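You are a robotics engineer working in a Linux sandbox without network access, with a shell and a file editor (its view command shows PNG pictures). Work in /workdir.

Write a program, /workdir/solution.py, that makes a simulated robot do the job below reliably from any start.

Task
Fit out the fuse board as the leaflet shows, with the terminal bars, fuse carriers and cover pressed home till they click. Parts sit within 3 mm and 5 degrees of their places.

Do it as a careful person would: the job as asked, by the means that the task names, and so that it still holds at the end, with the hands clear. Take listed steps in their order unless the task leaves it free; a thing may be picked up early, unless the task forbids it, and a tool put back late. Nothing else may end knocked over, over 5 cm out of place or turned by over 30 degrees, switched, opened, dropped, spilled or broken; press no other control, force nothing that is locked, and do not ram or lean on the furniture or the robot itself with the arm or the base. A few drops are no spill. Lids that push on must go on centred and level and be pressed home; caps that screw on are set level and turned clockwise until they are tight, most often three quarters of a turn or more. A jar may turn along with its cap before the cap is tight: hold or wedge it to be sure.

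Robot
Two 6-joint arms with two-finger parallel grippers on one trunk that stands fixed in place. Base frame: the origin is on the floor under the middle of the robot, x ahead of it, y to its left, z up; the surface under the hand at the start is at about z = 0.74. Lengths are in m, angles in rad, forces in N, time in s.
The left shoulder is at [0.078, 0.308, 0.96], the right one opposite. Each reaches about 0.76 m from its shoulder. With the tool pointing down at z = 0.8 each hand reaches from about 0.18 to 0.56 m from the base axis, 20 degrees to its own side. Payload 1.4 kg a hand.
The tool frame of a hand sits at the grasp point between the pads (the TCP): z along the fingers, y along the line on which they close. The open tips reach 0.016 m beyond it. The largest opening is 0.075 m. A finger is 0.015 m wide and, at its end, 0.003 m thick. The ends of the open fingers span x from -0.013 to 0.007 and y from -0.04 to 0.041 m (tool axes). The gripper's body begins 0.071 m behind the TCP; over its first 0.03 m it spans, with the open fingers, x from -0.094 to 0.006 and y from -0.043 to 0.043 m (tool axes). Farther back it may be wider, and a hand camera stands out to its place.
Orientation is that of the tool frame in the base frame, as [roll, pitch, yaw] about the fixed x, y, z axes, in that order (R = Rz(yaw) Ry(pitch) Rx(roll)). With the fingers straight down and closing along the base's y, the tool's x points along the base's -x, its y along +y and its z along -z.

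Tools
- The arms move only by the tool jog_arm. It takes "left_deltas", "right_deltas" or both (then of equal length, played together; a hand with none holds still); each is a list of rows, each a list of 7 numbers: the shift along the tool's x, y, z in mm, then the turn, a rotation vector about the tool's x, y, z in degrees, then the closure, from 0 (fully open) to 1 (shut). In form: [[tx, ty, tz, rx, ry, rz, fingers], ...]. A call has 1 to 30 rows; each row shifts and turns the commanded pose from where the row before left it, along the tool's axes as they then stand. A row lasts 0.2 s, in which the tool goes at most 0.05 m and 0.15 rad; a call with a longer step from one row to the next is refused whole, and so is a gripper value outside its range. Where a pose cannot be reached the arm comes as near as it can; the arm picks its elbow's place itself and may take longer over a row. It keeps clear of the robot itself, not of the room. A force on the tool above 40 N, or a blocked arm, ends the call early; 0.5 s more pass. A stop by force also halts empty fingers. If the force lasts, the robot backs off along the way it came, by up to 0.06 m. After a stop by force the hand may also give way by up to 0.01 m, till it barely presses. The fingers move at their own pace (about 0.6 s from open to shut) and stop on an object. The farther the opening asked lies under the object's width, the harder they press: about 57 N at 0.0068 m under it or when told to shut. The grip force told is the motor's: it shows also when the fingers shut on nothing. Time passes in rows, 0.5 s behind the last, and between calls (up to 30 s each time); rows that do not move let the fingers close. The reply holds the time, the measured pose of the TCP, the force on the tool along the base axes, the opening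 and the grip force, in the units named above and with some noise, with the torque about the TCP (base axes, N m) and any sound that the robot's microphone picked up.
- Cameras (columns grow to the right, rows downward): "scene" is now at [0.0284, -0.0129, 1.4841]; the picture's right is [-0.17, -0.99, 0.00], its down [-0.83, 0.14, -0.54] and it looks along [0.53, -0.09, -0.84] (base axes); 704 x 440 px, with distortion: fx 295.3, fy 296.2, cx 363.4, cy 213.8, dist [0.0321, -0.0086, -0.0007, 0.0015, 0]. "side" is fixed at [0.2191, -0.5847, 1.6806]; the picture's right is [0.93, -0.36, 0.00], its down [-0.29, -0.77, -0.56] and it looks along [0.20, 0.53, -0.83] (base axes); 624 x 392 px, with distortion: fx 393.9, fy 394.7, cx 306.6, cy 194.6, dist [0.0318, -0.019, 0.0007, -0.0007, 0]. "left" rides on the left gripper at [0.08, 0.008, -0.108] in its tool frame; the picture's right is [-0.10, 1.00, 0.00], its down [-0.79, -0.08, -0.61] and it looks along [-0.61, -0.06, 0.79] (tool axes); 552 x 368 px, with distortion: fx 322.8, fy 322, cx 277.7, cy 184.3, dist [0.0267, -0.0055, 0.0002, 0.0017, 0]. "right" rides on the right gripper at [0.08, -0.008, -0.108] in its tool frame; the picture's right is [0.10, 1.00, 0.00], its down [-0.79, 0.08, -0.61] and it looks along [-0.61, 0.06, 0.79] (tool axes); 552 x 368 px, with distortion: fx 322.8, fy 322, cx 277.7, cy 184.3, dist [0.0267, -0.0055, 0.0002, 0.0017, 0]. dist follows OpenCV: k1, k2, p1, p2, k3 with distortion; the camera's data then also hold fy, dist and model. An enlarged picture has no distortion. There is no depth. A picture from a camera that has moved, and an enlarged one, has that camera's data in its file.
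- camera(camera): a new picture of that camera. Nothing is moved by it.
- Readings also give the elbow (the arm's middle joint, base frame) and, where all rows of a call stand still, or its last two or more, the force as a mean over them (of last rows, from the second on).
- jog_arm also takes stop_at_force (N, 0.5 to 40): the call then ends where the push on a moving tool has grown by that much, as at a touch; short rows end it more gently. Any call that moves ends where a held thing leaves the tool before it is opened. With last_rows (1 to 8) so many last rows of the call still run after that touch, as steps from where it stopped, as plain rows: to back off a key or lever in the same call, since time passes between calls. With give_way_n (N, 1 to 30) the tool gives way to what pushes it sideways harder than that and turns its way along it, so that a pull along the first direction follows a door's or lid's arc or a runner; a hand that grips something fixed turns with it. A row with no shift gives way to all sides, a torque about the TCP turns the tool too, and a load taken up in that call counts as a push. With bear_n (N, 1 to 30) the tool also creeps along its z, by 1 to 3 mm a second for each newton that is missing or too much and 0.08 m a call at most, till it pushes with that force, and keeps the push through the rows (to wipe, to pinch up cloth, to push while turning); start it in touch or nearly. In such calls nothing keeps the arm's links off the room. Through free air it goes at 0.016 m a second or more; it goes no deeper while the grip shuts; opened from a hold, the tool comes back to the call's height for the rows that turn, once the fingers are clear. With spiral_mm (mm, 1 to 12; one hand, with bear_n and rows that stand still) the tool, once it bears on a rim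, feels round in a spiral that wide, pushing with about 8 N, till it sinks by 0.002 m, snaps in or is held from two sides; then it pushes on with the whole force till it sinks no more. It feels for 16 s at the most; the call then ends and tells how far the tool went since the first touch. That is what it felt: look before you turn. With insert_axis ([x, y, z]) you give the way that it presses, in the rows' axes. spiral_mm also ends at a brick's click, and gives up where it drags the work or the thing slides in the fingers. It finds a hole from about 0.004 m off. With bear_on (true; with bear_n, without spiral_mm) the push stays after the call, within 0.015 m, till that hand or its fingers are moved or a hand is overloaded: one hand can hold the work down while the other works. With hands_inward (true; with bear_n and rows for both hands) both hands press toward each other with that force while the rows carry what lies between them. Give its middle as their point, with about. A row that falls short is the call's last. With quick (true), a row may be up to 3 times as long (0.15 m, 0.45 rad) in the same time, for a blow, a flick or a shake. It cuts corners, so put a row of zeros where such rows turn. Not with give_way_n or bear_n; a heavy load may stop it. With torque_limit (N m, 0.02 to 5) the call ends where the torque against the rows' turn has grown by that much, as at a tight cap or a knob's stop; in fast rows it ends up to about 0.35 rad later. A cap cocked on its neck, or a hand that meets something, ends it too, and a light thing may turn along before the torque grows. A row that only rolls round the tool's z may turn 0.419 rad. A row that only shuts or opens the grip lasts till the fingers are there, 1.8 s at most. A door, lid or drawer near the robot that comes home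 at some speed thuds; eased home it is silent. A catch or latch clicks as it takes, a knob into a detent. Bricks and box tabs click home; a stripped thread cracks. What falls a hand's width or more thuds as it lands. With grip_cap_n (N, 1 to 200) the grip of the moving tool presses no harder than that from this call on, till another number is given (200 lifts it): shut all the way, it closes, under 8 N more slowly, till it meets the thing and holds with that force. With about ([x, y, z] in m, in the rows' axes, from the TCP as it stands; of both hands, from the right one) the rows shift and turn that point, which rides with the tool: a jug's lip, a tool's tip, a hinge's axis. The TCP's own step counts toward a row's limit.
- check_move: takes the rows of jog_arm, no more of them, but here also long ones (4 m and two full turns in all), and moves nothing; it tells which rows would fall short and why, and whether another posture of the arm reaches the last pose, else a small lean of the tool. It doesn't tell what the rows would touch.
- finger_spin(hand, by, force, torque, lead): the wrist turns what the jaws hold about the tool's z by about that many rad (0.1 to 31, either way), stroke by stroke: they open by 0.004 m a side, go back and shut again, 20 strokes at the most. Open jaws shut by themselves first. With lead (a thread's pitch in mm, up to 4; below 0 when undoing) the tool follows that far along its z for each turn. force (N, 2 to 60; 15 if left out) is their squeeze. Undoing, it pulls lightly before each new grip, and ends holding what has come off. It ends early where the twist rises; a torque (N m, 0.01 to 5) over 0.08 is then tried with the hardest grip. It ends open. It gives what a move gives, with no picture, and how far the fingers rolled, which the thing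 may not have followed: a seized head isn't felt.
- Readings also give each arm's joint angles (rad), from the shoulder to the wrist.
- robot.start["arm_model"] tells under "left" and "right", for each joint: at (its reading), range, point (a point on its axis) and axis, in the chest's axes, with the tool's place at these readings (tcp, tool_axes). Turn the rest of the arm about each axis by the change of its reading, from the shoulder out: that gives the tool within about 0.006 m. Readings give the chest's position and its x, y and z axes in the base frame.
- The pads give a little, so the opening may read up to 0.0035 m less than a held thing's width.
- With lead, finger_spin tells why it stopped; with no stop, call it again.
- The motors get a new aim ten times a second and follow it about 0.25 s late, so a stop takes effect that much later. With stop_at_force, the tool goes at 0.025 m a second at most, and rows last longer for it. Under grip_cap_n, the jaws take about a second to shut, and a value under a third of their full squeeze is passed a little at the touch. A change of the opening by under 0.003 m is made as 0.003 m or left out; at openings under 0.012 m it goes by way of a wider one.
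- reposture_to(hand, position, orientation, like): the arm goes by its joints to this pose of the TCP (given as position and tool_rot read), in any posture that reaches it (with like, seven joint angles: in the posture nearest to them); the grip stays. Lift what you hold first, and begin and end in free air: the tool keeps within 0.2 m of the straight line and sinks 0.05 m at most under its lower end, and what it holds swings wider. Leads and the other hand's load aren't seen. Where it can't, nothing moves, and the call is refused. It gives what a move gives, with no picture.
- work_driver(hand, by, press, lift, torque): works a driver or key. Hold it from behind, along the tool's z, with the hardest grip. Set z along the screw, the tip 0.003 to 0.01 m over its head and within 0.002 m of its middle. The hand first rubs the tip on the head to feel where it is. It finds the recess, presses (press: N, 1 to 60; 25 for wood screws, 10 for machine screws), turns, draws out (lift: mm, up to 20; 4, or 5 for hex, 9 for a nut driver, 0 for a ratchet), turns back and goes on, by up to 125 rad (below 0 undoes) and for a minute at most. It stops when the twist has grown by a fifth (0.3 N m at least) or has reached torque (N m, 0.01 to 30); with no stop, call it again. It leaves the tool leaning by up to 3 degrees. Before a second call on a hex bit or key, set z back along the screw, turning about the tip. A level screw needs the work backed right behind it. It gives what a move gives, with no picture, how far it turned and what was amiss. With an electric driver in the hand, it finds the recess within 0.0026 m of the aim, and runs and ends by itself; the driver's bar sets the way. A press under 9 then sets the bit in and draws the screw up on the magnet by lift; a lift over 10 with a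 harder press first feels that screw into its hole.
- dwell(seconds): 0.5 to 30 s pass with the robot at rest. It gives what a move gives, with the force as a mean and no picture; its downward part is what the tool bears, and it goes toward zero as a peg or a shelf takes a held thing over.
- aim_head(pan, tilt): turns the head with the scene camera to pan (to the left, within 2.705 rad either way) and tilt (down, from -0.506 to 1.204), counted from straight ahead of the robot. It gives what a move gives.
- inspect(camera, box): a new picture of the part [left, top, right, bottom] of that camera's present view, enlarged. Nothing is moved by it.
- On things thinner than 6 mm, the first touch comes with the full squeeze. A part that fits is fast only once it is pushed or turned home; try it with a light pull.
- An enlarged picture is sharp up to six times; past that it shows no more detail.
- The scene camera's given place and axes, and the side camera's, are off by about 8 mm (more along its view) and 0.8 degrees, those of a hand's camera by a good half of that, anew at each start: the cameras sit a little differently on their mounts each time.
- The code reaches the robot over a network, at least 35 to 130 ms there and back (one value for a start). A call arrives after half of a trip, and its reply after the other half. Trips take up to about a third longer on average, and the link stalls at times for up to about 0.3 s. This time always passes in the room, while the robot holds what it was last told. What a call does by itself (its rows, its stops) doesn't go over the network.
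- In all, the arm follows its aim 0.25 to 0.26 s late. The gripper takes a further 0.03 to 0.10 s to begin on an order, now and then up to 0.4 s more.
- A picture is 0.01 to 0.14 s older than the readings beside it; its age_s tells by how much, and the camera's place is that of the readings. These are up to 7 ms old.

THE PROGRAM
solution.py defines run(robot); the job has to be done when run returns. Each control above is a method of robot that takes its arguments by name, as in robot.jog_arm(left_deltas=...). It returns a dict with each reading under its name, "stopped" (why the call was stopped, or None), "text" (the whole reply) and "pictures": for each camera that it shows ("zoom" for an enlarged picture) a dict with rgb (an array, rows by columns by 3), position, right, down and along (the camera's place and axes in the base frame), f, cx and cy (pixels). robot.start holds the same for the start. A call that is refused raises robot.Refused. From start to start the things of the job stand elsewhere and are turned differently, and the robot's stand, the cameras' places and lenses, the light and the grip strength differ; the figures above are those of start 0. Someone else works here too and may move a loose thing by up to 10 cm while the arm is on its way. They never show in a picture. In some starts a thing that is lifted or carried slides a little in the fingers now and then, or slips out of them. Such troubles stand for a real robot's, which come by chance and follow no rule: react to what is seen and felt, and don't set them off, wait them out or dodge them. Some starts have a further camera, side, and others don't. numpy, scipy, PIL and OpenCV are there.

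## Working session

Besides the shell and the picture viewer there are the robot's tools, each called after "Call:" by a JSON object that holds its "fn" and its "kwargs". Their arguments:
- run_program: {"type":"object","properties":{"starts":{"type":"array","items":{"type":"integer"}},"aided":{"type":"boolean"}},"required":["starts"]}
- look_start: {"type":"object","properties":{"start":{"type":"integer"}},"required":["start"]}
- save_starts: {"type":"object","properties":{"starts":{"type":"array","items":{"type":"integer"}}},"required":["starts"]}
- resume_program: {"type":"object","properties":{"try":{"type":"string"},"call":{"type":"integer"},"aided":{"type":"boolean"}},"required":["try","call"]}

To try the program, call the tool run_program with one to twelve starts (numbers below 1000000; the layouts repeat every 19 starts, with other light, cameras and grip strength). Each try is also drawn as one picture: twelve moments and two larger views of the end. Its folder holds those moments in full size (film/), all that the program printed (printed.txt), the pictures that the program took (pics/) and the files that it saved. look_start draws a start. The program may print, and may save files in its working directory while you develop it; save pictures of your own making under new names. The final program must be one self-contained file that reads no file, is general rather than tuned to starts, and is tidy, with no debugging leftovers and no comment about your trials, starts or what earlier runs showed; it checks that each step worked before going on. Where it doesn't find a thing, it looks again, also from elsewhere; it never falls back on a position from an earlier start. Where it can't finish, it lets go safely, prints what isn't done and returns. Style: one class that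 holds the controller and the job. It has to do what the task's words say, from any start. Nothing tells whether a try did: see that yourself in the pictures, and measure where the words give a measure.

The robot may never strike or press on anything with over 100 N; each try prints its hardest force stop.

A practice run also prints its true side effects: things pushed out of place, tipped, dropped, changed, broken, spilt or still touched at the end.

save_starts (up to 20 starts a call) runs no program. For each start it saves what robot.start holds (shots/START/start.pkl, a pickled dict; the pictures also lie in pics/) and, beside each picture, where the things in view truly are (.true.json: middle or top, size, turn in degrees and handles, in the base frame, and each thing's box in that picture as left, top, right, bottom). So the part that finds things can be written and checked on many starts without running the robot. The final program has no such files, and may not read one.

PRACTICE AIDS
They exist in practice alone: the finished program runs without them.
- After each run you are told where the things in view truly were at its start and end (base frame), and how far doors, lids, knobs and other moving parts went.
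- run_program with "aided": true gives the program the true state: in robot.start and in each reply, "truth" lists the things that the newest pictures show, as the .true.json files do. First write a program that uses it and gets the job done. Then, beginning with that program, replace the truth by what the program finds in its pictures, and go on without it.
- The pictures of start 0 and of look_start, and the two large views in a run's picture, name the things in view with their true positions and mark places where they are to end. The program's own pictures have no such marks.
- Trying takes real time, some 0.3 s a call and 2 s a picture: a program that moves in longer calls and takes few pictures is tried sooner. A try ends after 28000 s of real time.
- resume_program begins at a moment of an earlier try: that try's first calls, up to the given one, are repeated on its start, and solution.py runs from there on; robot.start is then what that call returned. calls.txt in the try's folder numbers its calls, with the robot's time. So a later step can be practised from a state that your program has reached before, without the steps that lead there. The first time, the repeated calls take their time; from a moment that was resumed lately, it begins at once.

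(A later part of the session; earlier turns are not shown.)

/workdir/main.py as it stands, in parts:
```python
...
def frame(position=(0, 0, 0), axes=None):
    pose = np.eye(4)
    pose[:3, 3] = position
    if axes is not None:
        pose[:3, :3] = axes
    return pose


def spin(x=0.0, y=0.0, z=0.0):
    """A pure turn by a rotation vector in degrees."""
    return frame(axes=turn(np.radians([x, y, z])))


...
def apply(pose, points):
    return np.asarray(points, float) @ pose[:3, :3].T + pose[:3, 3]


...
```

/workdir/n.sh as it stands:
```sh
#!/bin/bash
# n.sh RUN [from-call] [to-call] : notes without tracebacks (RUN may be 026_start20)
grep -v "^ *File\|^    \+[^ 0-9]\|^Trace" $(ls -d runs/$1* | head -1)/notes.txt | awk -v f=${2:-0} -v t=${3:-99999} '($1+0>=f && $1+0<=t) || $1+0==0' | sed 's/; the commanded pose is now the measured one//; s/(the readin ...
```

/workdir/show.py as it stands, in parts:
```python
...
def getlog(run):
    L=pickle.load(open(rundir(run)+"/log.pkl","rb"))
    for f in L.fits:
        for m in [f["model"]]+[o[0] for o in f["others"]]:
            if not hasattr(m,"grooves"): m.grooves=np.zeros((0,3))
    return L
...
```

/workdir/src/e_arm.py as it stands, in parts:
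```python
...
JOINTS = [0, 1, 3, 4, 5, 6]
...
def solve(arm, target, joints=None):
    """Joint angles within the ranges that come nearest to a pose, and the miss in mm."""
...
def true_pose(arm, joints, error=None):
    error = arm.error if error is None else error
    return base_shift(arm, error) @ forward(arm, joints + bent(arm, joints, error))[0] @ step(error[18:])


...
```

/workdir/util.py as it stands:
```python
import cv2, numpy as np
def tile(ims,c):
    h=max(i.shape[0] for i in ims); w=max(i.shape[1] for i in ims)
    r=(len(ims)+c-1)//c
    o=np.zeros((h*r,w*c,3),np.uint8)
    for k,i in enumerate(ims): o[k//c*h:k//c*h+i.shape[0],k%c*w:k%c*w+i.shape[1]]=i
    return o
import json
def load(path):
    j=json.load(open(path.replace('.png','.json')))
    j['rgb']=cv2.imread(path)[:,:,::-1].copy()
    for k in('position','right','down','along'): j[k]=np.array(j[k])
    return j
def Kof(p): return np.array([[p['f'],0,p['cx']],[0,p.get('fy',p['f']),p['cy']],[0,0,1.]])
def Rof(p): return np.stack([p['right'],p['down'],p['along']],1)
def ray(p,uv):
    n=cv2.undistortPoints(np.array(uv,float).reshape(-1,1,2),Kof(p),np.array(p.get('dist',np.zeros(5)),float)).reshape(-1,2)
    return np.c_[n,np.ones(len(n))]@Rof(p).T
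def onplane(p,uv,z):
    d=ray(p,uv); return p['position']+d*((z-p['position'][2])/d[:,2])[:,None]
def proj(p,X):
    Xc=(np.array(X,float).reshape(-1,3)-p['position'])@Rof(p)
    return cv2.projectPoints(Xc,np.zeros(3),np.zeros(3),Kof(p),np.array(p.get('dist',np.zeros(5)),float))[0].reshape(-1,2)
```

Call:
{"fn": "resume_program", "kwargs": {"try": "044_start99", "call": 760}}

```text
start 99: the program ran to its end; ended at 1811 s after 121 calls; force stops 0; side effects: none; picture: runs/046_start99/film.png
truly, at the start (base frame, m): green fuse shield middle [0.397, 0.244, 0.747], turned -80.0 degrees; red fuse shield middle [0.591, 0.338, 0.747], turned -69.0 degrees; white fuse shield middle [0.396, 0.338, 0.747], turned -107.0 degrees; blue fuse shield middle [0.345, 0.158, 0.747], turned -62.0 degrees; red fuse shield middle [0.475, 0.255, 0.747], turned -88.0 degrees; yellow fuse shield middle [0.485, 0.298, 0.747], turned -91.0 degrees; white fuse shield middle [0.678, 0.357, 0.747], turned -72.0 degrees; blue fuse shield middle [0.439, 0.189, 0.747], turned -57.0 degrees; green fuse carrier middle [0.459, -0.413, 0.767], turned -92.0 degrees; red fuse carrier middle [0.464, -0.257, 0.767], turned -92.0 degrees; white fuse carrier middle [0.542, -0.312, 0.767], turned -92.0 degrees; blue fuse carrier middle [0.46, -0.361, 0.767], turned -92.0 degrees; red fuse carrier middle [0.538, -0.416, 0.767], turned -92.0 degrees; yellow fuse carrier middle [0.544, -0.26, 0.767], turned -92.0 degrees; white fuse carrier middle [0.462, -0.309, 0.767], turned -92.0 degrees; blue fuse carrier middle [0.54, -0.364, 0.767], turned -92.0 degrees
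truly, at the end (base frame, m): green fuse shield middle [0.528, 0.128, 0.788], turned -90.0 degrees; red fuse shield middle [0.528, 0.016, 0.788], turned -90.0 degrees; white fuse shield middle [0.528, 0.072, 0.788], turned -90.0 degrees; blue fuse shield middle [0.528, 0.044, 0.788], turned -90.0 degrees; red fuse shield middle [0.528, 0.1, 0.789], turned -90.0 degrees; yellow fuse shield middle [0.528, -0.012, 0.788], turned -90.0 degrees; white fuse shield middle [0.528, -0.04, 0.788], turned -90.0 degrees; blue fuse shield middle [0.528, -0.068, 0.788], turned -90.0 degrees; green fuse carrier middle [0.528, 0.129, 0.797], turned -90.0 degrees; red fuse carrier middle [0.528, 0.102, 0.797], turned -90.0 degrees; white fuse carrier middle [0.528, -0.039, 0.796], turned -90.0 degrees; blue fuse carrier middle [0.528, 0.045, 0.796], turned -91.0 degrees; red fuse carrier middle [0.528, 0.017, 0.796], turned -90.0 degrees; yellow fuse carrier middle [0.528, -0.011, 0.796], turned -90.0 degrees; white fuse carrier middle [0.528, 0.073, 0.796], turned -90.0 degrees; blue fuse carrier middle [0.528, -0.067, 0.796], turned -90.0 degrees
cover: the fingers do not get down beside the brown cover
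cover: the brown cover cannot be got at
cover: the fingers do not get down beside the brown cover
cover: the brown cover cannot be got at
cover: the fingers do not get down beside the brown cover
cover: the left arm cannot reach [766. 255. 802.]
cover: the brown cover is not where it was
Traceback (most recent call last):
  File "solution.py", line 1862, in run
    script(job)
    ~~~~~~^^^^^
  File "solution.py", line 1873, in script
    job.persist(seat, job.fill, "filled"); job.persist(seat, job.push_home, "done")
    ~~~~~~~~~~~^^^^^^^^^^^^^^^^^^^^^^^^^^
  File "solution.py", line 1784, in persist
    raise RuntimeError(f"the {seat.name} could not be fitted")
RuntimeError: the cover could not be fitted
```

```bash
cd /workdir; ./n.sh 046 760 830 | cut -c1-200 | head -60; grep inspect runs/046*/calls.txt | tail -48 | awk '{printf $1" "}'
```

```text
 761  1554 checkpoint
 761  1554 == move [768.4 253.4 740.0] [0.0 0.0 1.0] left (68, 0, 0) 74.50 79.55 to [470.0 300.0 740.0] [0.0 0.0 1.0] [0.9 -0.2 -0.4] [0.7 -0.7 -0.4]
 767  1574 loose 0.78 1.00 [3.9 -5.0 -1.3 0.0 -0.1 0.2]
 768  1576   settle [3.0 8.3 -5.6]
 769  1578   settle [2.9 8.2 -5.4]
 770  1580   settle [2.4 6.6 -4.9]
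 771  1582   settle [1.1 6.6 -3.3]
 772  1584   settle [0.7 5.9 -2.8]
 773  1584 loose 0.66 0.83 [-1.7 0.5 0.2 -0.0 -0.1 -0.3]
 774  1587   settle [1.9 6.2 9.2]
 775  1589   settle [2.0 6.6 9.4]
 776  1591   settle [4.0 6.5 8.8]
 777  1593   settle [5.4 6.0 7.9]
 777  1593 MISHAP the fingers do not get down beside the brown cover
 784  1604 stock 1 []
 784  1604 survey 1
 785  1607 checkpoint
 785  1607 == move [768.4 253.4 740.0] [0.0 0.0 1.0] left (68, 0, 0) 74.50 99.53 to [470.0 300.0 740.0] [0.0 0.0 1.0] [0.9 -0.2 -0.4] [0.7 -0.7 -0.4]
 789  1618 loose 0.80 1.00 [3.9 -3.4 -0.5 1.8 -0.1 0.4]
 789  1618 MISHAP the brown cover cannot be got at
 796  1631 stock 1 []
 796  1631 survey 1
 797  1634 checkpoint
 797  1634 == move [768.4 253.4 740.0] [0.0 0.0 1.0] left (68, 0, 0) 74.50 139.55 to [470.0 300.0 740.0] [0.0 0.0 1.0] [0.9 -0.2 -0.4] [0.7 -0.7 -0.4]
 801  1645 loose 0.77 1.00 [3.9 -5.0 -0.7 -0.0 -0.1 0.2]
 802  1648   settle [3.5 8.1 -4.3]
 803  1650   settle [2.4 7.9 -6.1]
 804  1652   settle [1.1 7.2 -5.8]
 805  1654   settle [1.8 8.9 -0.4]
 806  1656   settle [-0.3 7.0 -3.3]
 807  1656 loose 0.68 1.00 [-2.9 -1.2 -1.2 0.1 -0.1 0.0]
 808  1659   settle [2.9 7.4 9.8]
 809  1661   settle [3.7 7.6 9.6]
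 810  1663   settle [3.6 7.1 9.7]
 811  1665   settle [4.5 6.8 8.6]
 811  1665 MISHAP the fingers do not get down beside the brown cover
 818  1676 stock 1 []
 818  1676 survey 1
 819  1680 checkpoint
 819  1680 == move [768.2 253.3 740.0] [0.0 0.0 1.0] left (68, 0, 0) 74.50 179.28 to [470.0 300.0 740.0] [0.0 0.0 1.0] [0.9 -0.2 -0.4] [0.7 -0.7 -0.4]
 823  1691 loose 0.78 0.89 [3.6 -5.4 -2.0 0.5 0.5 -3.6]
 823  1691 MISHAP the brown cover cannot be got at
 830  1703 stock 1 []
 830  1703 survey 1
RuntimeError: the cover could not be fitted

666 669 679 684 686 693 695 704 709 711 719 723 733 737 739 746 748 759 767 773 782 783 784 789 794 795 796 801 807 816 817 818 823 828 829 830 835 841 850 851 852 857 863 868 869 870 875 881 
```

```bash
cd /workdir; python3 show.py 046 767,773,789 3 x 1; python3 - <<'E'
from show import *
np.set_printoptions(precision=1,suppress=True,linewidth=200)
L=getlog('046')
for n,name,k,r in L.calls:
    if 764<=n<=779: print(n,name,np.array(r['left_position'])*1000,np.degrees(r['left_joint angles']),r['left_ft_force'],r['left_wrist_torque'],np.array(r['left_elbow'])*1000)
job=pickle.loads(L.states[761]); a=job['arms'][0]; print(np.degrees(a.low),np.degrees(a.high),job['board'][:3,3],job['leaflet'][1][:3,3])
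E
```

```text
764 jog_arm [656.5 267.9 880.1] [  1.4  40.1   0.   96.2 -19.6  83.4  -2. ] [-6.1, 0.4, -0.4] [0.03, -0.13, -0.01] [ 249.9  295.  1161.9]
765 jog_arm [772.5 267.9 874.6] [ 1.1 71.6  0.  36.1 10.1 83.2 -2. ] [-1.1, 0.7, -0.4] [-0.01, 0.06, 0.05] [ 330.   294.9 1043.2]
766 jog_arm [776.8 268.1 823.7] [ 1.1 76.5  0.  38.8  1.6 83.1 -2. ] [-12.8, -0.7, 1.8] [0.03, -0.03, 0.03] [ 337.   295.  1022.2]
768 jog_arm [782.4 270.1 801.1] [ 0.8 82.6  0.  31.3  3.3 82.7 -1.8] [-5.6, -0.7, 1.7] [-0.05, -0.02, 0.02] [342.1 295.9 994. ]
769 jog_arm [782.3 270.  801.2] [ 0.8 82.2  0.  32.3  2.5 82.7 -1.9] [-0.3, -1.2, -0.4] [-0.02, -0.01, 0.04] [342.  295.9 995.9]
770 jog_arm [781.7 268.4 801.7] [ 1.  81.7  0.  33.1  2.1 82.8 -2. ] [0.6, 0.0, -1.3] [0.0, 0.01, -0.03] [341.1 294.9 998.1]
771 jog_arm [780.4 268.4 803.3] [ 1.  81.   0.  34.2  1.9 83.  -1.7] [0.3, -0.6, -0.9] [0.0, -0.01, -0.04] [ 340.9  295.1 1000.9]
772 jog_arm [780.  267.7 803.8] [ 1.1 80.6  0.  34.9  1.5 83.1 -1.6] [12.1, 0.8, -1.9] [0.01, 0.12, -0.06] [ 340.   294.9 1002.9]
774 jog_arm [780.4 266.4 797.4] [ 1.1 80.8  0.  36.8 -1.5 82.9 -1.9] [0.7, -0.2, 1.3] [0.01, 0.1, 0.01] [ 340.9  294.  1001.7]
775 jog_arm [780.5 266.8 797.6] [ 1.1 80.6  0.  37.4 -2.2 82.9 -1.8] [0.4, 0.2, 0.4] [-0.01, 0.05, 0.0] [ 340.1  294.9 1003.1]
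776 jog_arm [782.7 266.7 796.9] [ 1.1 81.3  0.  36.4 -2.4 82.9 -1.7] [-2.3, -0.3, 0.3] [-0.04, -0.04, 0.0] [340.8 295.  999.9]
777 jog_arm [784.2 266.2 796. ] [ 1.2 81.8  0.  36.  -3.  82.9 -1.7] [-3.9, 0.2, 1.4] [-0.02, -0.02, 0.0] [341.  294.2 998.2]
778 jog_arm [776.7 270.5 813.7] [ 0.9 76.1  0.  43.4 -4.4 83.2 -1.9] [6.3, 0.0, -1.0] [0.0, 0.02, -0.06] [ 336.1  296.  1022.9]
779 jog_arm [782.5 276.  868.1] [ 0.5 74.   0.  34.9  6.4 83.4 -2.1] [11.6, -0.5, -0.2] [0.0, -0.02, -0.02] [ 334.   296.9 1033. ]
[-148.  -88.   14.  -88.    2. -118.] [173. 118. 175.  88. 178. 118.] [533.1  -4.3 740. ] [ 718.7 -105.   740.1]
```

View /workdir/tmp/a.png

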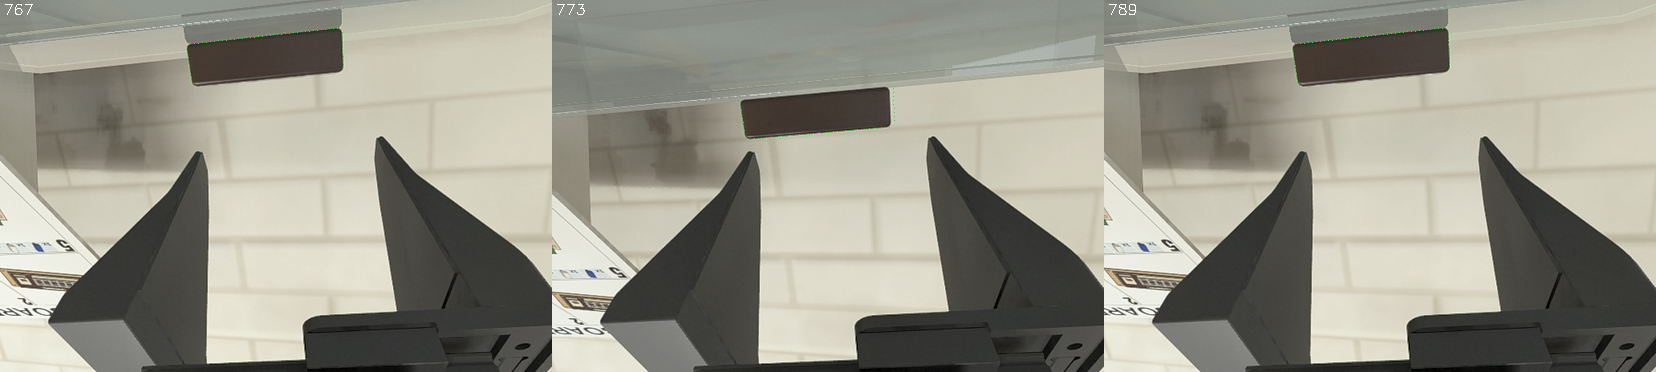

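View /workdir/runs/046_start99/film.png

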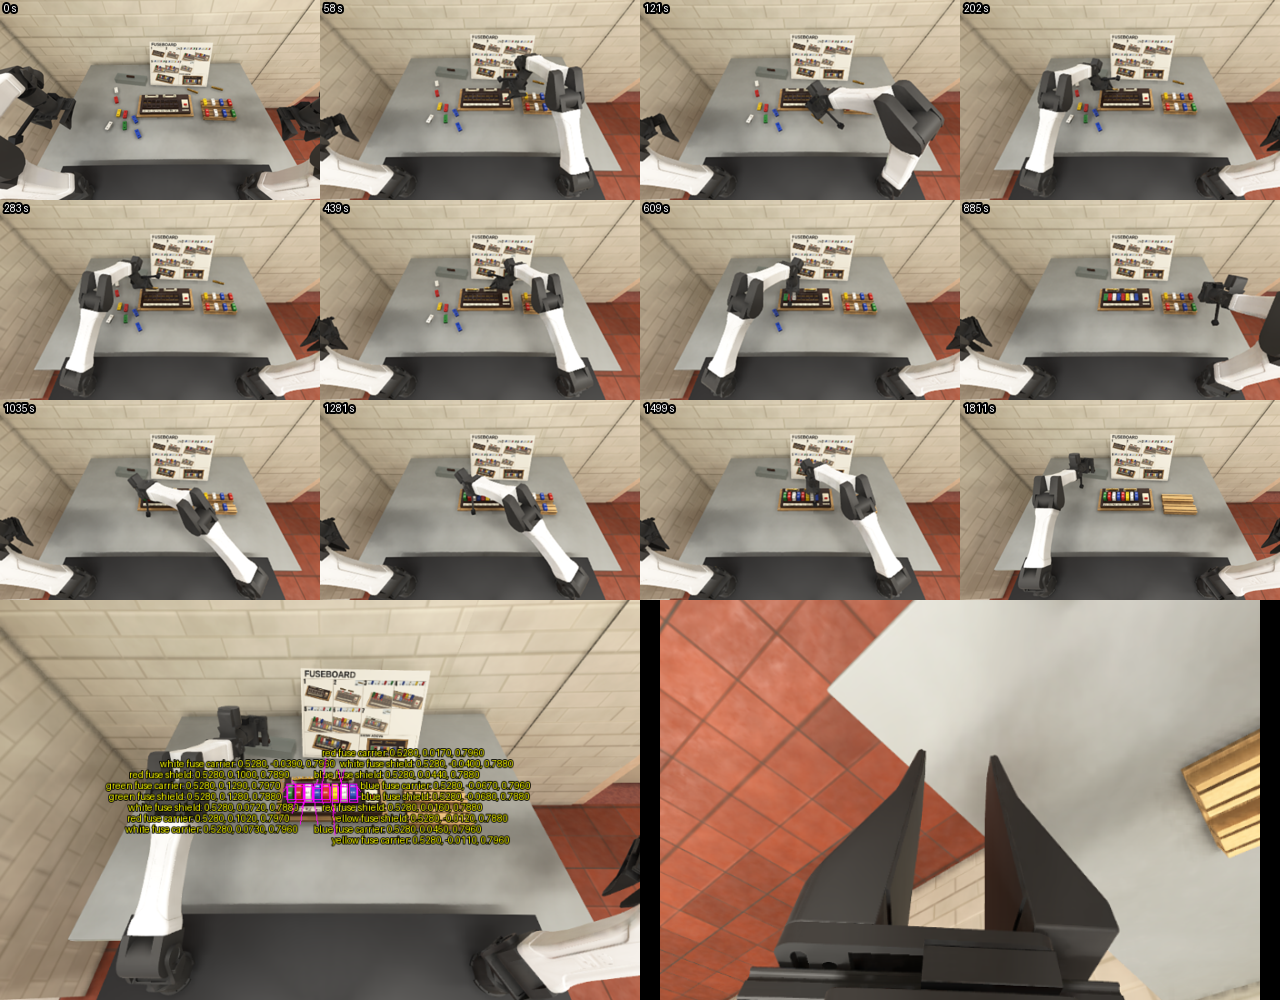

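```bash
cd /workdir; for r in 031_start76 033_start88 042_start95 042_start98 044_start101; do echo $r; n=$(grep "== \(move\|relay\)" runs/$r/notes.txt | tail -1 | awk '{print $1}'); ./n.sh $r $n $((n+17)) | grep -v "^Run\|^Trace" | cut -c1-130| head -14; done; python3 - <<'E'
from show import *
np.set_printoptions(precision=1,suppress=True,linewidth=200)
L=getlog('046')
job=pickle.loads(L.states[761]); a=job['arms'][0]; aim=a.aim
for n,name,k,r in L.calls:
    if n>761 and name=='jog_arm' and 'left_deltas' in k:
        for row in k['left_deltas']: aim=aim@frame(row[:3])@spin(*row[3:6])
        j=np.array(r['left_joint angles'])[JOINTS]
        if 766<=n<=779: print(n,aim[:3,3],np.array(r['left_position'])*1000,np.degrees(solve(a,aim,j)[0]-j), apply(true_pose(a,j),[(80,8,-108)]))
E
```

```text
031_start76
 884  1617 checkpoint
 884  1617 == relay [758.9 306.5] left 56 0 0 74.50 65.83 [470.0 300.0] 45.00
 891  1637 loose 0.76 0.98 [-0.2 -2.1 -2.4 0.3 0.1 -0.3]
 892  1639   settle [-0.8 -0.1 -1.8]
 893  1639 loose 0.74 0.61 [-0.1 0.3 1.4 -0.0 0.1 0.2]
 894  1643   settle [-1.0 0.2 -2.6]
 895  1644 gripped [-1.0 0.2 -2.6] 59.40
 897  1646 held 0.65 1.00 [0.0 0.5 -1.0 -0.5 -0.1 -0.1]
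 901  1657   settle [-3.0 0.3 -5.3]
033_start88
 731  1356 checkpoint
 731  1356 == relay [734.2 306.6] left 60 0 0 74.50 65.43 [470.0 300.0] 45.00
 738  1376 loose 0.80 0.99 [-2.7 -2.2 -1.7 0.4 0.5 -1.3]
 739  1378   settle [1.3 4.7 -1.3]
 740  1380   settle [0.9 4.1 -3.1]
 741  1382   settle [0.7 3.5 -3.2]
 742  1383   settle [-0.0 1.3 -4.4]
 743  1385   settle [-0.9 1.2 -5.3]
 744  1385 loose 0.74 1.00 [-0.2 -0.2 0.2 -0.0 0.2 0.1]
 745  1388   settle [0.3 1.4 5.5]
 746  1390   settle [0.3 1.7 5.1]
 747  1392   settle [0.6 3.3 3.2]
 748  1394   settle [0.2 1.5 1.0]
042_start95
 835  1723 checkpoint
 835  1723 == relay [742.4 306.7] left 56 0 0 74.50 63.73 [470.0 300.0] 45.00
 842  1743 loose 0.81 0.98 [2.0 -1.7 -3.1 0.3 0.1 -0.4]
 843  1746   settle [0.9 3.1 -4.3]
 844  1748   settle [0.9 3.1 -4.3]
 845  1750   settle [0.0 2.4 -5.4]
 846  1751   settle [-0.7 1.9 -5.7]
 847  1753   settle [0.9 1.1 -0.4]
 848  1753 loose 0.77 0.90 [-2.2 -1.5 0.1 0.2 -0.1 0.5]
 849  1757   settle [0.6 0.1 1.9]
 850  1759 gripped [0.6 0.1 1.9] 59.50
042_start98
 746  1463 checkpoint
 746  1463 == relay [738.7 286.5] left 60 0 0 74.50 88.07 [470.0 300.0] -45.00
 750  1475 loose 0.77 0.95 [1.2 -3.1 -2.4 0.3 0.4 -0.5]
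 751  1477   settle [0.1 7.1 -4.9]
 752  1479   settle [0.8 6.9 -4.4]
 753  1481   settle [0.7 4.5 -4.3]
 754  1482   settle [0.7 4.2 -4.3]
 755  1484   settle [-0.9 2.2 -4.1]
 756  1484 loose 0.79 1.00 [0.1 -0.3 0.3 0.0 0.2 0.7]
 757  1488   settle [1.4 2.9 5.5]
 758  1490   settle [1.4 3.3 5.2]
 759  1491   settle [0.7 3.1 3.7]
 760  1493   settle [-0.1 2.8 1.4]
 761  1494 gripped [-0.1 2.8 1.4] 59.10
044_start101
 649  1323 checkpoint
 649  1323 == move [730.9 298.0 740.0] [0.0 0.0 1.0] left (52, 0, 0) 74.50 61.33 to [470.0 300.0 740.0] [0.0 0.0 1.0] [0.7 0.3 -0.
 655  1342 loose 0.80 0.97 [1.0 -2.9 -2.3 0.2 -0.1 -0.0]
 656  1344   settle [-1.9 4.3 -5.1]
 657  1346   settle [-1.9 3.8 -5.1]
 658  1348   settle [-1.7 3.1 -5.4]
 659  1350   settle [0.5 2.3 -2.5]
 660  1352   settle [-0.3 2.2 -2.7]
 661  1352 loose 0.75 1.00 [-2.4 -0.2 0.2 0.2 -0.0 -0.5]
 662  1356   settle [-0.5 2.8 1.2]
 663  1357   settle [-0.5 2.7 1.1]
 664  1359   settle [0.6 2.3 -1.2]
 665  1361   settle [0.7 2.3 -1.3]
 666  1362 gripped [0.7 2.3 -1.3] 59.50
766 [773.6 259.1 823.8] [776.8 268.1 823.7] [ 0.6 -1.5  3.6 -2.4 -0.3  0.5] [[633.7 292.3 805.5]]
768 [779.3 261.9 806.6] [782.4 270.1 801.1] [ 0.7 -3.1  5.6 -3.4  0.1  0.2] [[638.8 294.4 783.1]]
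769 [778.8 260.7 807.4] [782.3 270.  801.2] [ 0.8 -3.   5.1 -2.7  0.2  0.4] [[638.6 294.6 782.4]]
770 [777.7 257.9 809.5] [781.7 268.4 801.7] [ 0.9 -3.3  5.4 -2.7  0.3  0.6] [[638.5 293.2 783.7]]
771 [776.7 257.9 811.6] [780.4 268.4 803.3] [ 0.9 -3.3  5.4 -2.7  0.1  0.4] [[637.  292.8 784.9]]
772 [776.2 257.9 812.9] [780.  267.7 803.8] [ 0.8 -3.3  5.1 -2.4  0.   0.2] [[636.8 291.4 785.6]]
774 [775.  256.3 795.8] [780.4 266.4 797.4] [ 0.9 -1.9  4.  -1.8  0.1  0.5] [[637.9 291.9 777.2]]
775 [774.7 256.3 794.4] [780.5 266.8 797.6] [ 0.9 -1.6  3.5 -1.3  0.1  0.4] [[637.9 291.6 776.3]]
776 [774.3 256.3 790.6] [782.7 266.7 796.9] [ 0.9 -2.   4.8 -1.7  0.1  0.3] [[640.4 291.5 775.4]]
777 [774.4 256.2 787.1] [784.2 266.2 796. ] [ 0.8 -2.   5.  -1.4  0.1  0.3] [[641.9 290.2 773.2]]
778 [772.1 262.7 821.9] [776.7 270.5 813.7] [ 0.6 -2.7  4.  -1.5  0.1  0.4] [[634.5 294.  791.8]]
779 [777.3 270.6 873.5] [782.5 276.  868.1] [ 0.4 -3.1  5.2 -2.3 -0.3  0.2] [[638.9 298.7 846.3]]
```

```bash
cd /workdir; wc -l src/*; cat build.py resume.py; cat src/a_head.py
```

```text
   100 src/a_head.py
   159 src/b_models.py
   270 src/c_vision.py
   128 src/d_find.py
   150 src/d_gone.py
    61 src/dev.py
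   218 src/e_arm.py
   780 src/f_job.py
  1866 total
import sys,glob,re
src=''.join(open(f).read() for f in sorted(glob.glob('/workdir/src/[a-f]_*.py')))
open('/workdir/main.py','w').write(src)
if 'final' in sys.argv: out=''.join(l for l in src.splitlines(True) if not l.rstrip().endswith('#DEV'))
else: out=src+'\n'+open('/workdir/src/dev.py').read()+''.join(open(f).read() for f in sys.argv[1:])
open('/workdir/solution.py','w').write(out)
"""python3 resume.py RUN CALL [RUN CALL ...] [extra files] -> solution.py that goes on from those checkpoints (chosen by the clock)"""
import sys,subprocess,base64,zlib
from show import getlog,rundir
args=[a for a in sys.argv[1:] if not a.endswith('.py')]
subprocess.run(['python3','build.py',*[a for a in sys.argv[1:] if a.endswith('.py')]])
out={}
for run,call in zip(args[::2],map(int,args[1::2])):
    L=getlog(run); assert call in L.states, sorted(L.states)
    out[[r['clock'] for n,_,_,r in L.calls if n==call][0]]=(call,base64.b64encode(zlib.compress(L.states[call]))); print(rundir(run),call)
open('solution.py','a').write(f"\nRESUME = {out!r}\n")
"""Fits out the fuse board: terminal bars, shields, fuse carriers and cover, in the leaflet's order.

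The head camera finds the board and the loose parts. The hand cameras then fit box models of
the board and the parts to their pictures, which guides each grip and each insertion and
teaches the program how far the soft arms are from their readings.
Lengths are in mm and poses are 4x4 matrices, in the base frame unless said otherwise.
"""
from collections import Counter
from contextlib import suppress
from functools import cache
from itertools import product
from types import SimpleNamespace as Record

import cv2
import numpy as np
from scipy.optimize import least_squares
from scipy.spatial.transform import Rotation

TABLE_Z = 740.0


# ---------------------------------------------------------------- poses

def turn(vector):
    return cv2.Rodrigues(np.array(vector, float))[0]


def frame(position=(0, 0, 0), axes=None):
    pose = np.eye(4)
    pose[:3, 3] = position
    if axes is not None:
        pose[:3, :3] = axes
    return pose


def spin(x=0.0, y=0.0, z=0.0):
    """A pure turn by a rotation vector in degrees."""
    return frame(axes=turn(np.radians([x, y, z])))


QUARTER_TURNS = np.array([frame(axes=axes.round()) for axes in Rotation.create_group("O").as_matrix()])


def raised(pose, height):
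    return frame((0, 0, height)) @ pose


def inverse(pose):
    return frame(-pose[:3, :3].T @ pose[:3, 3], pose[:3, :3].T)


def apply(pose, points):
    return np.asarray(points, float) @ pose[:3, :3].T + pose[:3, 3]


def step(twist):
    return frame(twist[:3], turn(twist[3:]))


def between(a, b):
    """The shift and the rotation vector that lead from pose a to pose b, in a's axes."""
    axes = a[:3, :3].T
    return np.r_[axes @ (b[:3, 3] - a[:3, 3]), Rotation.from_matrix(axes @ b[:3, :3]).as_rotvec()]


def spread(shift, degrees):
    """Covariance of a pose from its standard deviations."""
    return np.diag(np.r_[np.broadcast_to(shift, 3), np.radians(np.broadcast_to(degrees, 3))] ** 2)


def carried(cov, pose):
    """The covariance of a frame with this pose, expressed in the frame that the pose is given in."""
    adjoint = np.kron(np.eye(2), pose[:3, :3])
    adjoint[:3, 3:] = np.cross(pose[:3, 3], pose[:3, :3].T).T
    return adjoint @ cov @ adjoint.T


def heading(pose):
    return np.degrees(np.arctan2(pose[1, 0], pose[0, 0]))


def lie_of(pose):
    """The least quarter turn that brings a pose's z nearest to upright."""
    return max(QUARTER_TURNS, key=lambda lie: pose[2, :3] @ lie[:3, 2] + 1e-3 * np.trace(lie))


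def levelled(pose, height=None):
    """A pose with the same heading but lying flat, at the same or a given height."""
    lie = lie_of(pose)
    return frame((*pose[:2, 3], pose[2, 3] if height is None else height)) @ spin(z=heading(pose @ lie)) @ lie.T


def both_ways(angles):
    return (0, *(sign * angle for angle in angles for sign in (-1, 1)))


def cheapest(plans):
    return min(filter(None, plans), key=lambda plan: plan.cost, default=None)
```

```bash
cd /workdir; cat src/e_arm.py
```

```text
# ---------------------------------------------------------------- arm kinematics

JOINTS = [0, 1, 3, 4, 5, 6]
STIFFNESS = np.array([75, 75, 75, 12, 12, 12]) * 1000.0    # N mm per rad
MOST_GIVE = np.radians(7.5)    # a joint that trails its aim by much more counts as blocked
ELBOW_STRAIGHT = np.radians(14)
LOW_LEAN = 64    # a hand that leans more has to grip higher up, or its camera meets the table
WRIST, WRIST_REACH = (-44, 0, -166), 615.0    # the wrist in the tool frame, and a bound on its reach

# An arm's errors: joint offsets, sag under gravity, the arm's base and its tool.
ERROR_MEAN = np.r_[np.zeros(6), np.radians([0, 0.7, 0, 1.8, 2, 0]), np.zeros(12)]
ERROR_SPREAD = np.r_[np.radians([1, 1.2, 1.2, 2, 2, 2]), np.radians([0.01, 0.7, 0.7, 1.2, 1.5, 0.5]),
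                     14, 14, 6, np.radians([0.6, 0.6, 0.8]), 1.5, 1.5, 1.5, np.radians([0.4, 0.4, 0.4])]
ERROR_DRIFT = 0.01 * ERROR_SPREAD + np.r_[np.zeros(12), 0.4, 0.4, 0.5, np.zeros(9)]


def make_arm(name, start):
    model = start["arm_model"][name]
    chest = frame(np.array(start["chest position"]) * 1000,
                  Rotation.from_matrix(np.array(start["chest axes"]).T).as_matrix())
    axes = np.array(model["axis"])[JOINTS] @ chest[:3, :3].T
    tool_axes = Rotation.from_matrix(np.array(model["tool_axes"]).T).as_matrix()
    low, high = np.array(model["range"])[JOINTS].T
    low[2] = ELBOW_STRAIGHT
    return Record(name=name, side=1 if name == "left" else -1, low=low, high=high,
                  at=np.array(model["at"])[JOINTS], axes=axes / np.linalg.norm(axes, axis=1)[:, None],
                  points=apply(chest, np.array(model["point"])[JOINTS] * 1000),
                  home=chest @ frame(np.array(model["tcp"]) * 1000, tool_axes),
                  error=ERROR_MEAN.copy(), cov=np.diag(ERROR_SPREAD ** 2),
                  trim=np.zeros(3), closure=0.0, held=None, goal=None, failures=[])


def forward(arm, joints):
    """The tool's pose as it would be read at these joint angles, and its Jacobian."""
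    pose, points, axes = np.eye(4), np.empty((6, 3)), np.empty((6, 3))
    for n, (point, axis, angle) in enumerate(zip(arm.points, arm.axes, joints - arm.at)):
        points[n], axes[n] = apply(pose, point), pose[:3, :3] @ axis
        turned = turn(axis * angle)
        pose = pose @ frame(point - turned @ point, turned)
    pose = pose @ arm.home
    return pose, np.r_[np.cross(axes, pose[:3, 3] - points).T, axes.T]


def solve(arm, target, joints=None):
    """Joint angles within the ranges that come nearest to a pose, and the miss in mm."""
    if joints is None:
        towards = target[:3, 3] - arm.points[0]
        joints = np.array([np.arctan2(towards[1], towards[0]) * arm.axes[0, 2], 1.0, 1.2, 0.5, 1.57, 0.0])
    scale, misses = np.array([1, 1, 1, 200, 200, 200]), [np.inf] * 2
    for _ in range(25):
        pose, jacobian = forward(arm, joints)
        miss = (between(pose, target).reshape(2, 3) @ pose[:3, :3].T).ravel() * scale
        misses.append(np.linalg.norm(miss))
        if misses[-1] < 0.01 or 0.99 < misses[-1] / misses[-3] < 1.01:
            break
        jacobian = jacobian * scale[:, None]
        change = np.linalg.solve(jacobian.T @ jacobian + 30 * np.eye(6), jacobian.T @ miss)
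        joints = np.clip(joints + change * min(1, 0.4 / np.abs(change).max()), arm.low, arm.high)
    return joints, misses[-1]


def give(arm, joints, force, lever):
    """How far the joints' aims must lead for a push with this force at this offset from the tool."""
    return forward(arm, joints)[1].T @ np.r_[force, np.cross(lever, force)] / STIFFNESS


def bent(arm, joints, error):
    """How far the joints truly are from their readings."""
    pose, jacobian = forward(arm, joints)
    weight_at = pose[:3, :3] @ (-40, 0, -110)
    lever = -(jacobian[2] + np.cross(jacobian[3:].T, weight_at)[:, 2])
    return error[:6] + error[6:12] * lever / 300


def base_shift(arm, error):
    return frame(arm.points[0]) @ step(error[12:18]) @ frame(-arm.points[0])


def true_pose(arm, joints, error=None):
    error = arm.error if error is None else error
    return base_shift(arm, error) @ forward(arm, joints + bent(arm, joints, error))[0] @ step(error[18:])


def joints_for(arm, target):
    """The joint readings that truly put the tool at this pose, and the room that they leave.

    The room is the distance in mm to the arm's full stretch, or less if a joint is near its stop.
    Near full stretch the elbow's friction reads as a large force and stops the arm.
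    """
    joints, miss = solve(arm, inverse(base_shift(arm, arm.error)) @ target @ inverse(step(arm.error[18:])))
    joints = joints - bent(arm, joints - bent(arm, joints, arm.error), arm.error)
    slack = 128 * (1 - np.cos(joints[2] - ELBOW_STRAIGHT))
    return joints, min(slack, *85 * np.minimum(joints - arm.low, arm.high - joints)) if miss < 0.1 else -miss


def drawn_back(arm, pose, room):
    """The pose, or the nearest one towards the shoulder that leaves this much room."""
    towards = (arm.points[0] - pose[:3, 3]) * (1, 1, 0)
    poses = [frame(towards * back / np.linalg.norm(towards)) @ pose for back in range(0, 80, 4)]
    return next((nearer for nearer in poses if joints_for(arm, nearer)[1] >= room), pose)


def error_slopes(arm):
    """How the tool's present pose, in its own axes, changes with each of the arm's errors."""
    pose = true_pose(arm, arm.joints)
    return np.array([between(pose, true_pose(arm, arm.joints, arm.error + nudge)) / 1e-4
                     for nudge in 1e-4 * np.eye(len(arm.error))]).T


def learn(arm, seen, cov):
    """Kalman update of the arm's errors from a sighting of its tool's pose."""
    slopes = error_slopes(arm)
    arm.cov = arm.cov + np.diag(ERROR_DRIFT ** 2)
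    gain = arm.cov @ slopes.T @ np.linalg.inv(slopes @ arm.cov @ slopes.T + cov + spread(0.7, 0.15))
    arm.error = arm.error + gain @ between(true_pose(arm, arm.joints), seen)
    arm.cov = arm.cov - gain @ slopes @ arm.cov


def tool_doubt(arm):
    """Covariance of the tool's true pose, in its own axes."""
    slopes = error_slopes(arm)
    return slopes @ arm.cov @ slopes.T + spread(1.0, 0.25)


def pointing(position, yaw=0.0, lean=0.0):
    """A tool pose with the fingers down, leant away from its camera and turned about the vertical."""
    return frame(position) @ spin(z=yaw) @ spin(y=180 - lean)


def fingertips(opening):
    return np.array(list(product((-6, 6), (-opening / 2, opening / 2), [APEX[2]])))


def depth_of_grip(model, pose, tool, width):
    """How far the fingertips lie under the top of a part."""
    return apply(pose, corners(model))[:, 2].max() - apply(tool, fingertips(width))[:, 2].min()


def grasp(kind, lean, flip=0.0, roll=0.0, skew=0.0):
    """The tool's pose in a part's frame. With roll or skew the closing fingers have to turn the part."""
    shape = KINDS[kind]
    pose = spin(z=flip + skew) @ spin(y=roll) @ pointing((0, 0, 0), 90, lean)
    tips, pinch = apply(pose, fingertips(shape.size[0])), apply(pose, (np.clip(lean / 10, -2, 2), 0, 12))
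    return frame((-pinch[0], -pinch[1], shape.tip + max(0, lean - LOW_LEAN) - tips[:, 2].min())) @ pose


@cache
def all_grips(kind):
    """Ways to take a part from all round, across each of its sides that the fingers can span."""
    model, grips = part_model(kind, "white"), []
    for axis, closing in enumerate((spin(z=90), spin(), spin(x=90))):
        width, shifts = KINDS[kind].size[axis], (0,) if axis == 1 else (0, -12, 12)
        for flip, angle, shift, depth, slack in product((0, 180), range(0, 360, 5), shifts, (2, -1), (14, 8)):
            grip = (middle_of(kind) @ frame((0, shift, 0)) @ closing @ spin(z=flip) @ spin(y=angle)
                    @ frame((0, 0, depth - APEX[2])))
            if width < 60 and clearance(hand_points(width + 8), [(model, inverse(grip))]) > 2.5:
                grips.append(Record(way=(axis, flip, angle), grip=grip, hold=grip, width=width, opening=width + slack,
                                    cost=abs(shift) + 2 * (2 - depth) + 14 - slack))
    return grips


def awkwardness(tool, opening):
    """A cost for how far a hand leans and how near it comes to the table."""
    if tool[2, 2] > -0.4:
        return np.inf
    gap = apply(tool, hand_points(opening))[:, 2].min() - TABLE_Z
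    return np.inf if gap < 0.3 else 3 * max(0, 4 - gap) + 25 * (1 + tool[2, 2])


@cache
def opening_for(kind, lean, roll, skew, slack):
    """The opening at which the fingers pass beside a part with this much to spare."""
    part = [(solid([block(0, 0, KINDS[kind].base, KINDS[kind].size, "white")]), inverse(grasp(kind, lean, 0, roll, skew)))]
    openings = np.arange(KINDS[kind].size[0] + slack, FULL_OPENING, 2)
    return next((opening for opening in openings if clearance(hand_points(opening), part) > 0.4 * slack), FULL_OPENING)


def hook(kind, lie, lean, beyond):
    """The shut hand's pose in a part's frame: leant across the part, its tips beyond the far upper edge."""
    pose, side = spin(y=-lean) @ pointing((0, 0, 0), 90), np.sign(lean)
    touch = apply(pose, (0, side * (3 + 0.18 * beyond), APEX[2] - beyond))
    edge = KINDS[kind].size @ np.abs(lie[:3, :3]) * (side, 0, 1) / 2
    return middle_of(kind) @ lie @ frame(edge - touch) @ pose


def poking(point, yaw, lean):
    """The shut hand's pose with the lowest edge of its tips on a point."""
    pose = pointing((0, 0, 0), yaw, lean)
    return frame(point - apply(pose, (np.clip(lean, -6, 6), 0, APEX[2]))) @ pose


@cache
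def hand_points(opening):
    """Points on the fingers, the gripper's body and the camera, in the tool frame."""
    points = [(x, side * (opening / 2 + y), APEX[2] - up) for up in np.r_[0:30:4, 30:80:10]
              for x in np.linspace(-6 - up - 0.6 * max(up - 28, 0), 6, 4 + int(up / 8))
              for y in (0, 3 + 0.18 * up + 0.2 * max(up - 28, 0)) for side in (-1, 1)]
    body = product(np.linspace(-94, 6, 7), np.linspace(-43, 43, 6), (-71, -101))
    camera = product((60, 80, 100), (-26, -9, 9, 26), (-128, -108, -88))
    return np.array([*points, *body, *camera])


def surface_points(model):
    return np.concatenate([list(product(*(np.linspace(*side, int(np.ptp(side) / 10) + 2) for side in span)))
                           for span in model.span])


def clearance(points, obstacles, least=30.0):
    """The least distance of points from the boxes of (model, pose) pairs, if under a bound; below zero inside one."""
    for model, pose in obstacles:
        local = apply(inverse(pose), points)
        low, high = model.span[:, :, 0], model.span[:, :, 1]
        near = local[(np.maximum(low.min(0) - local, local - high.max(0)) < max(least, 0)).all(1), None]
        outside = np.maximum(low - near, near - high)
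        least = (np.linalg.norm(np.maximum(outside, 0), axis=2) + np.minimum(outside.max(2), 0)).min(initial=least)
    return least
```

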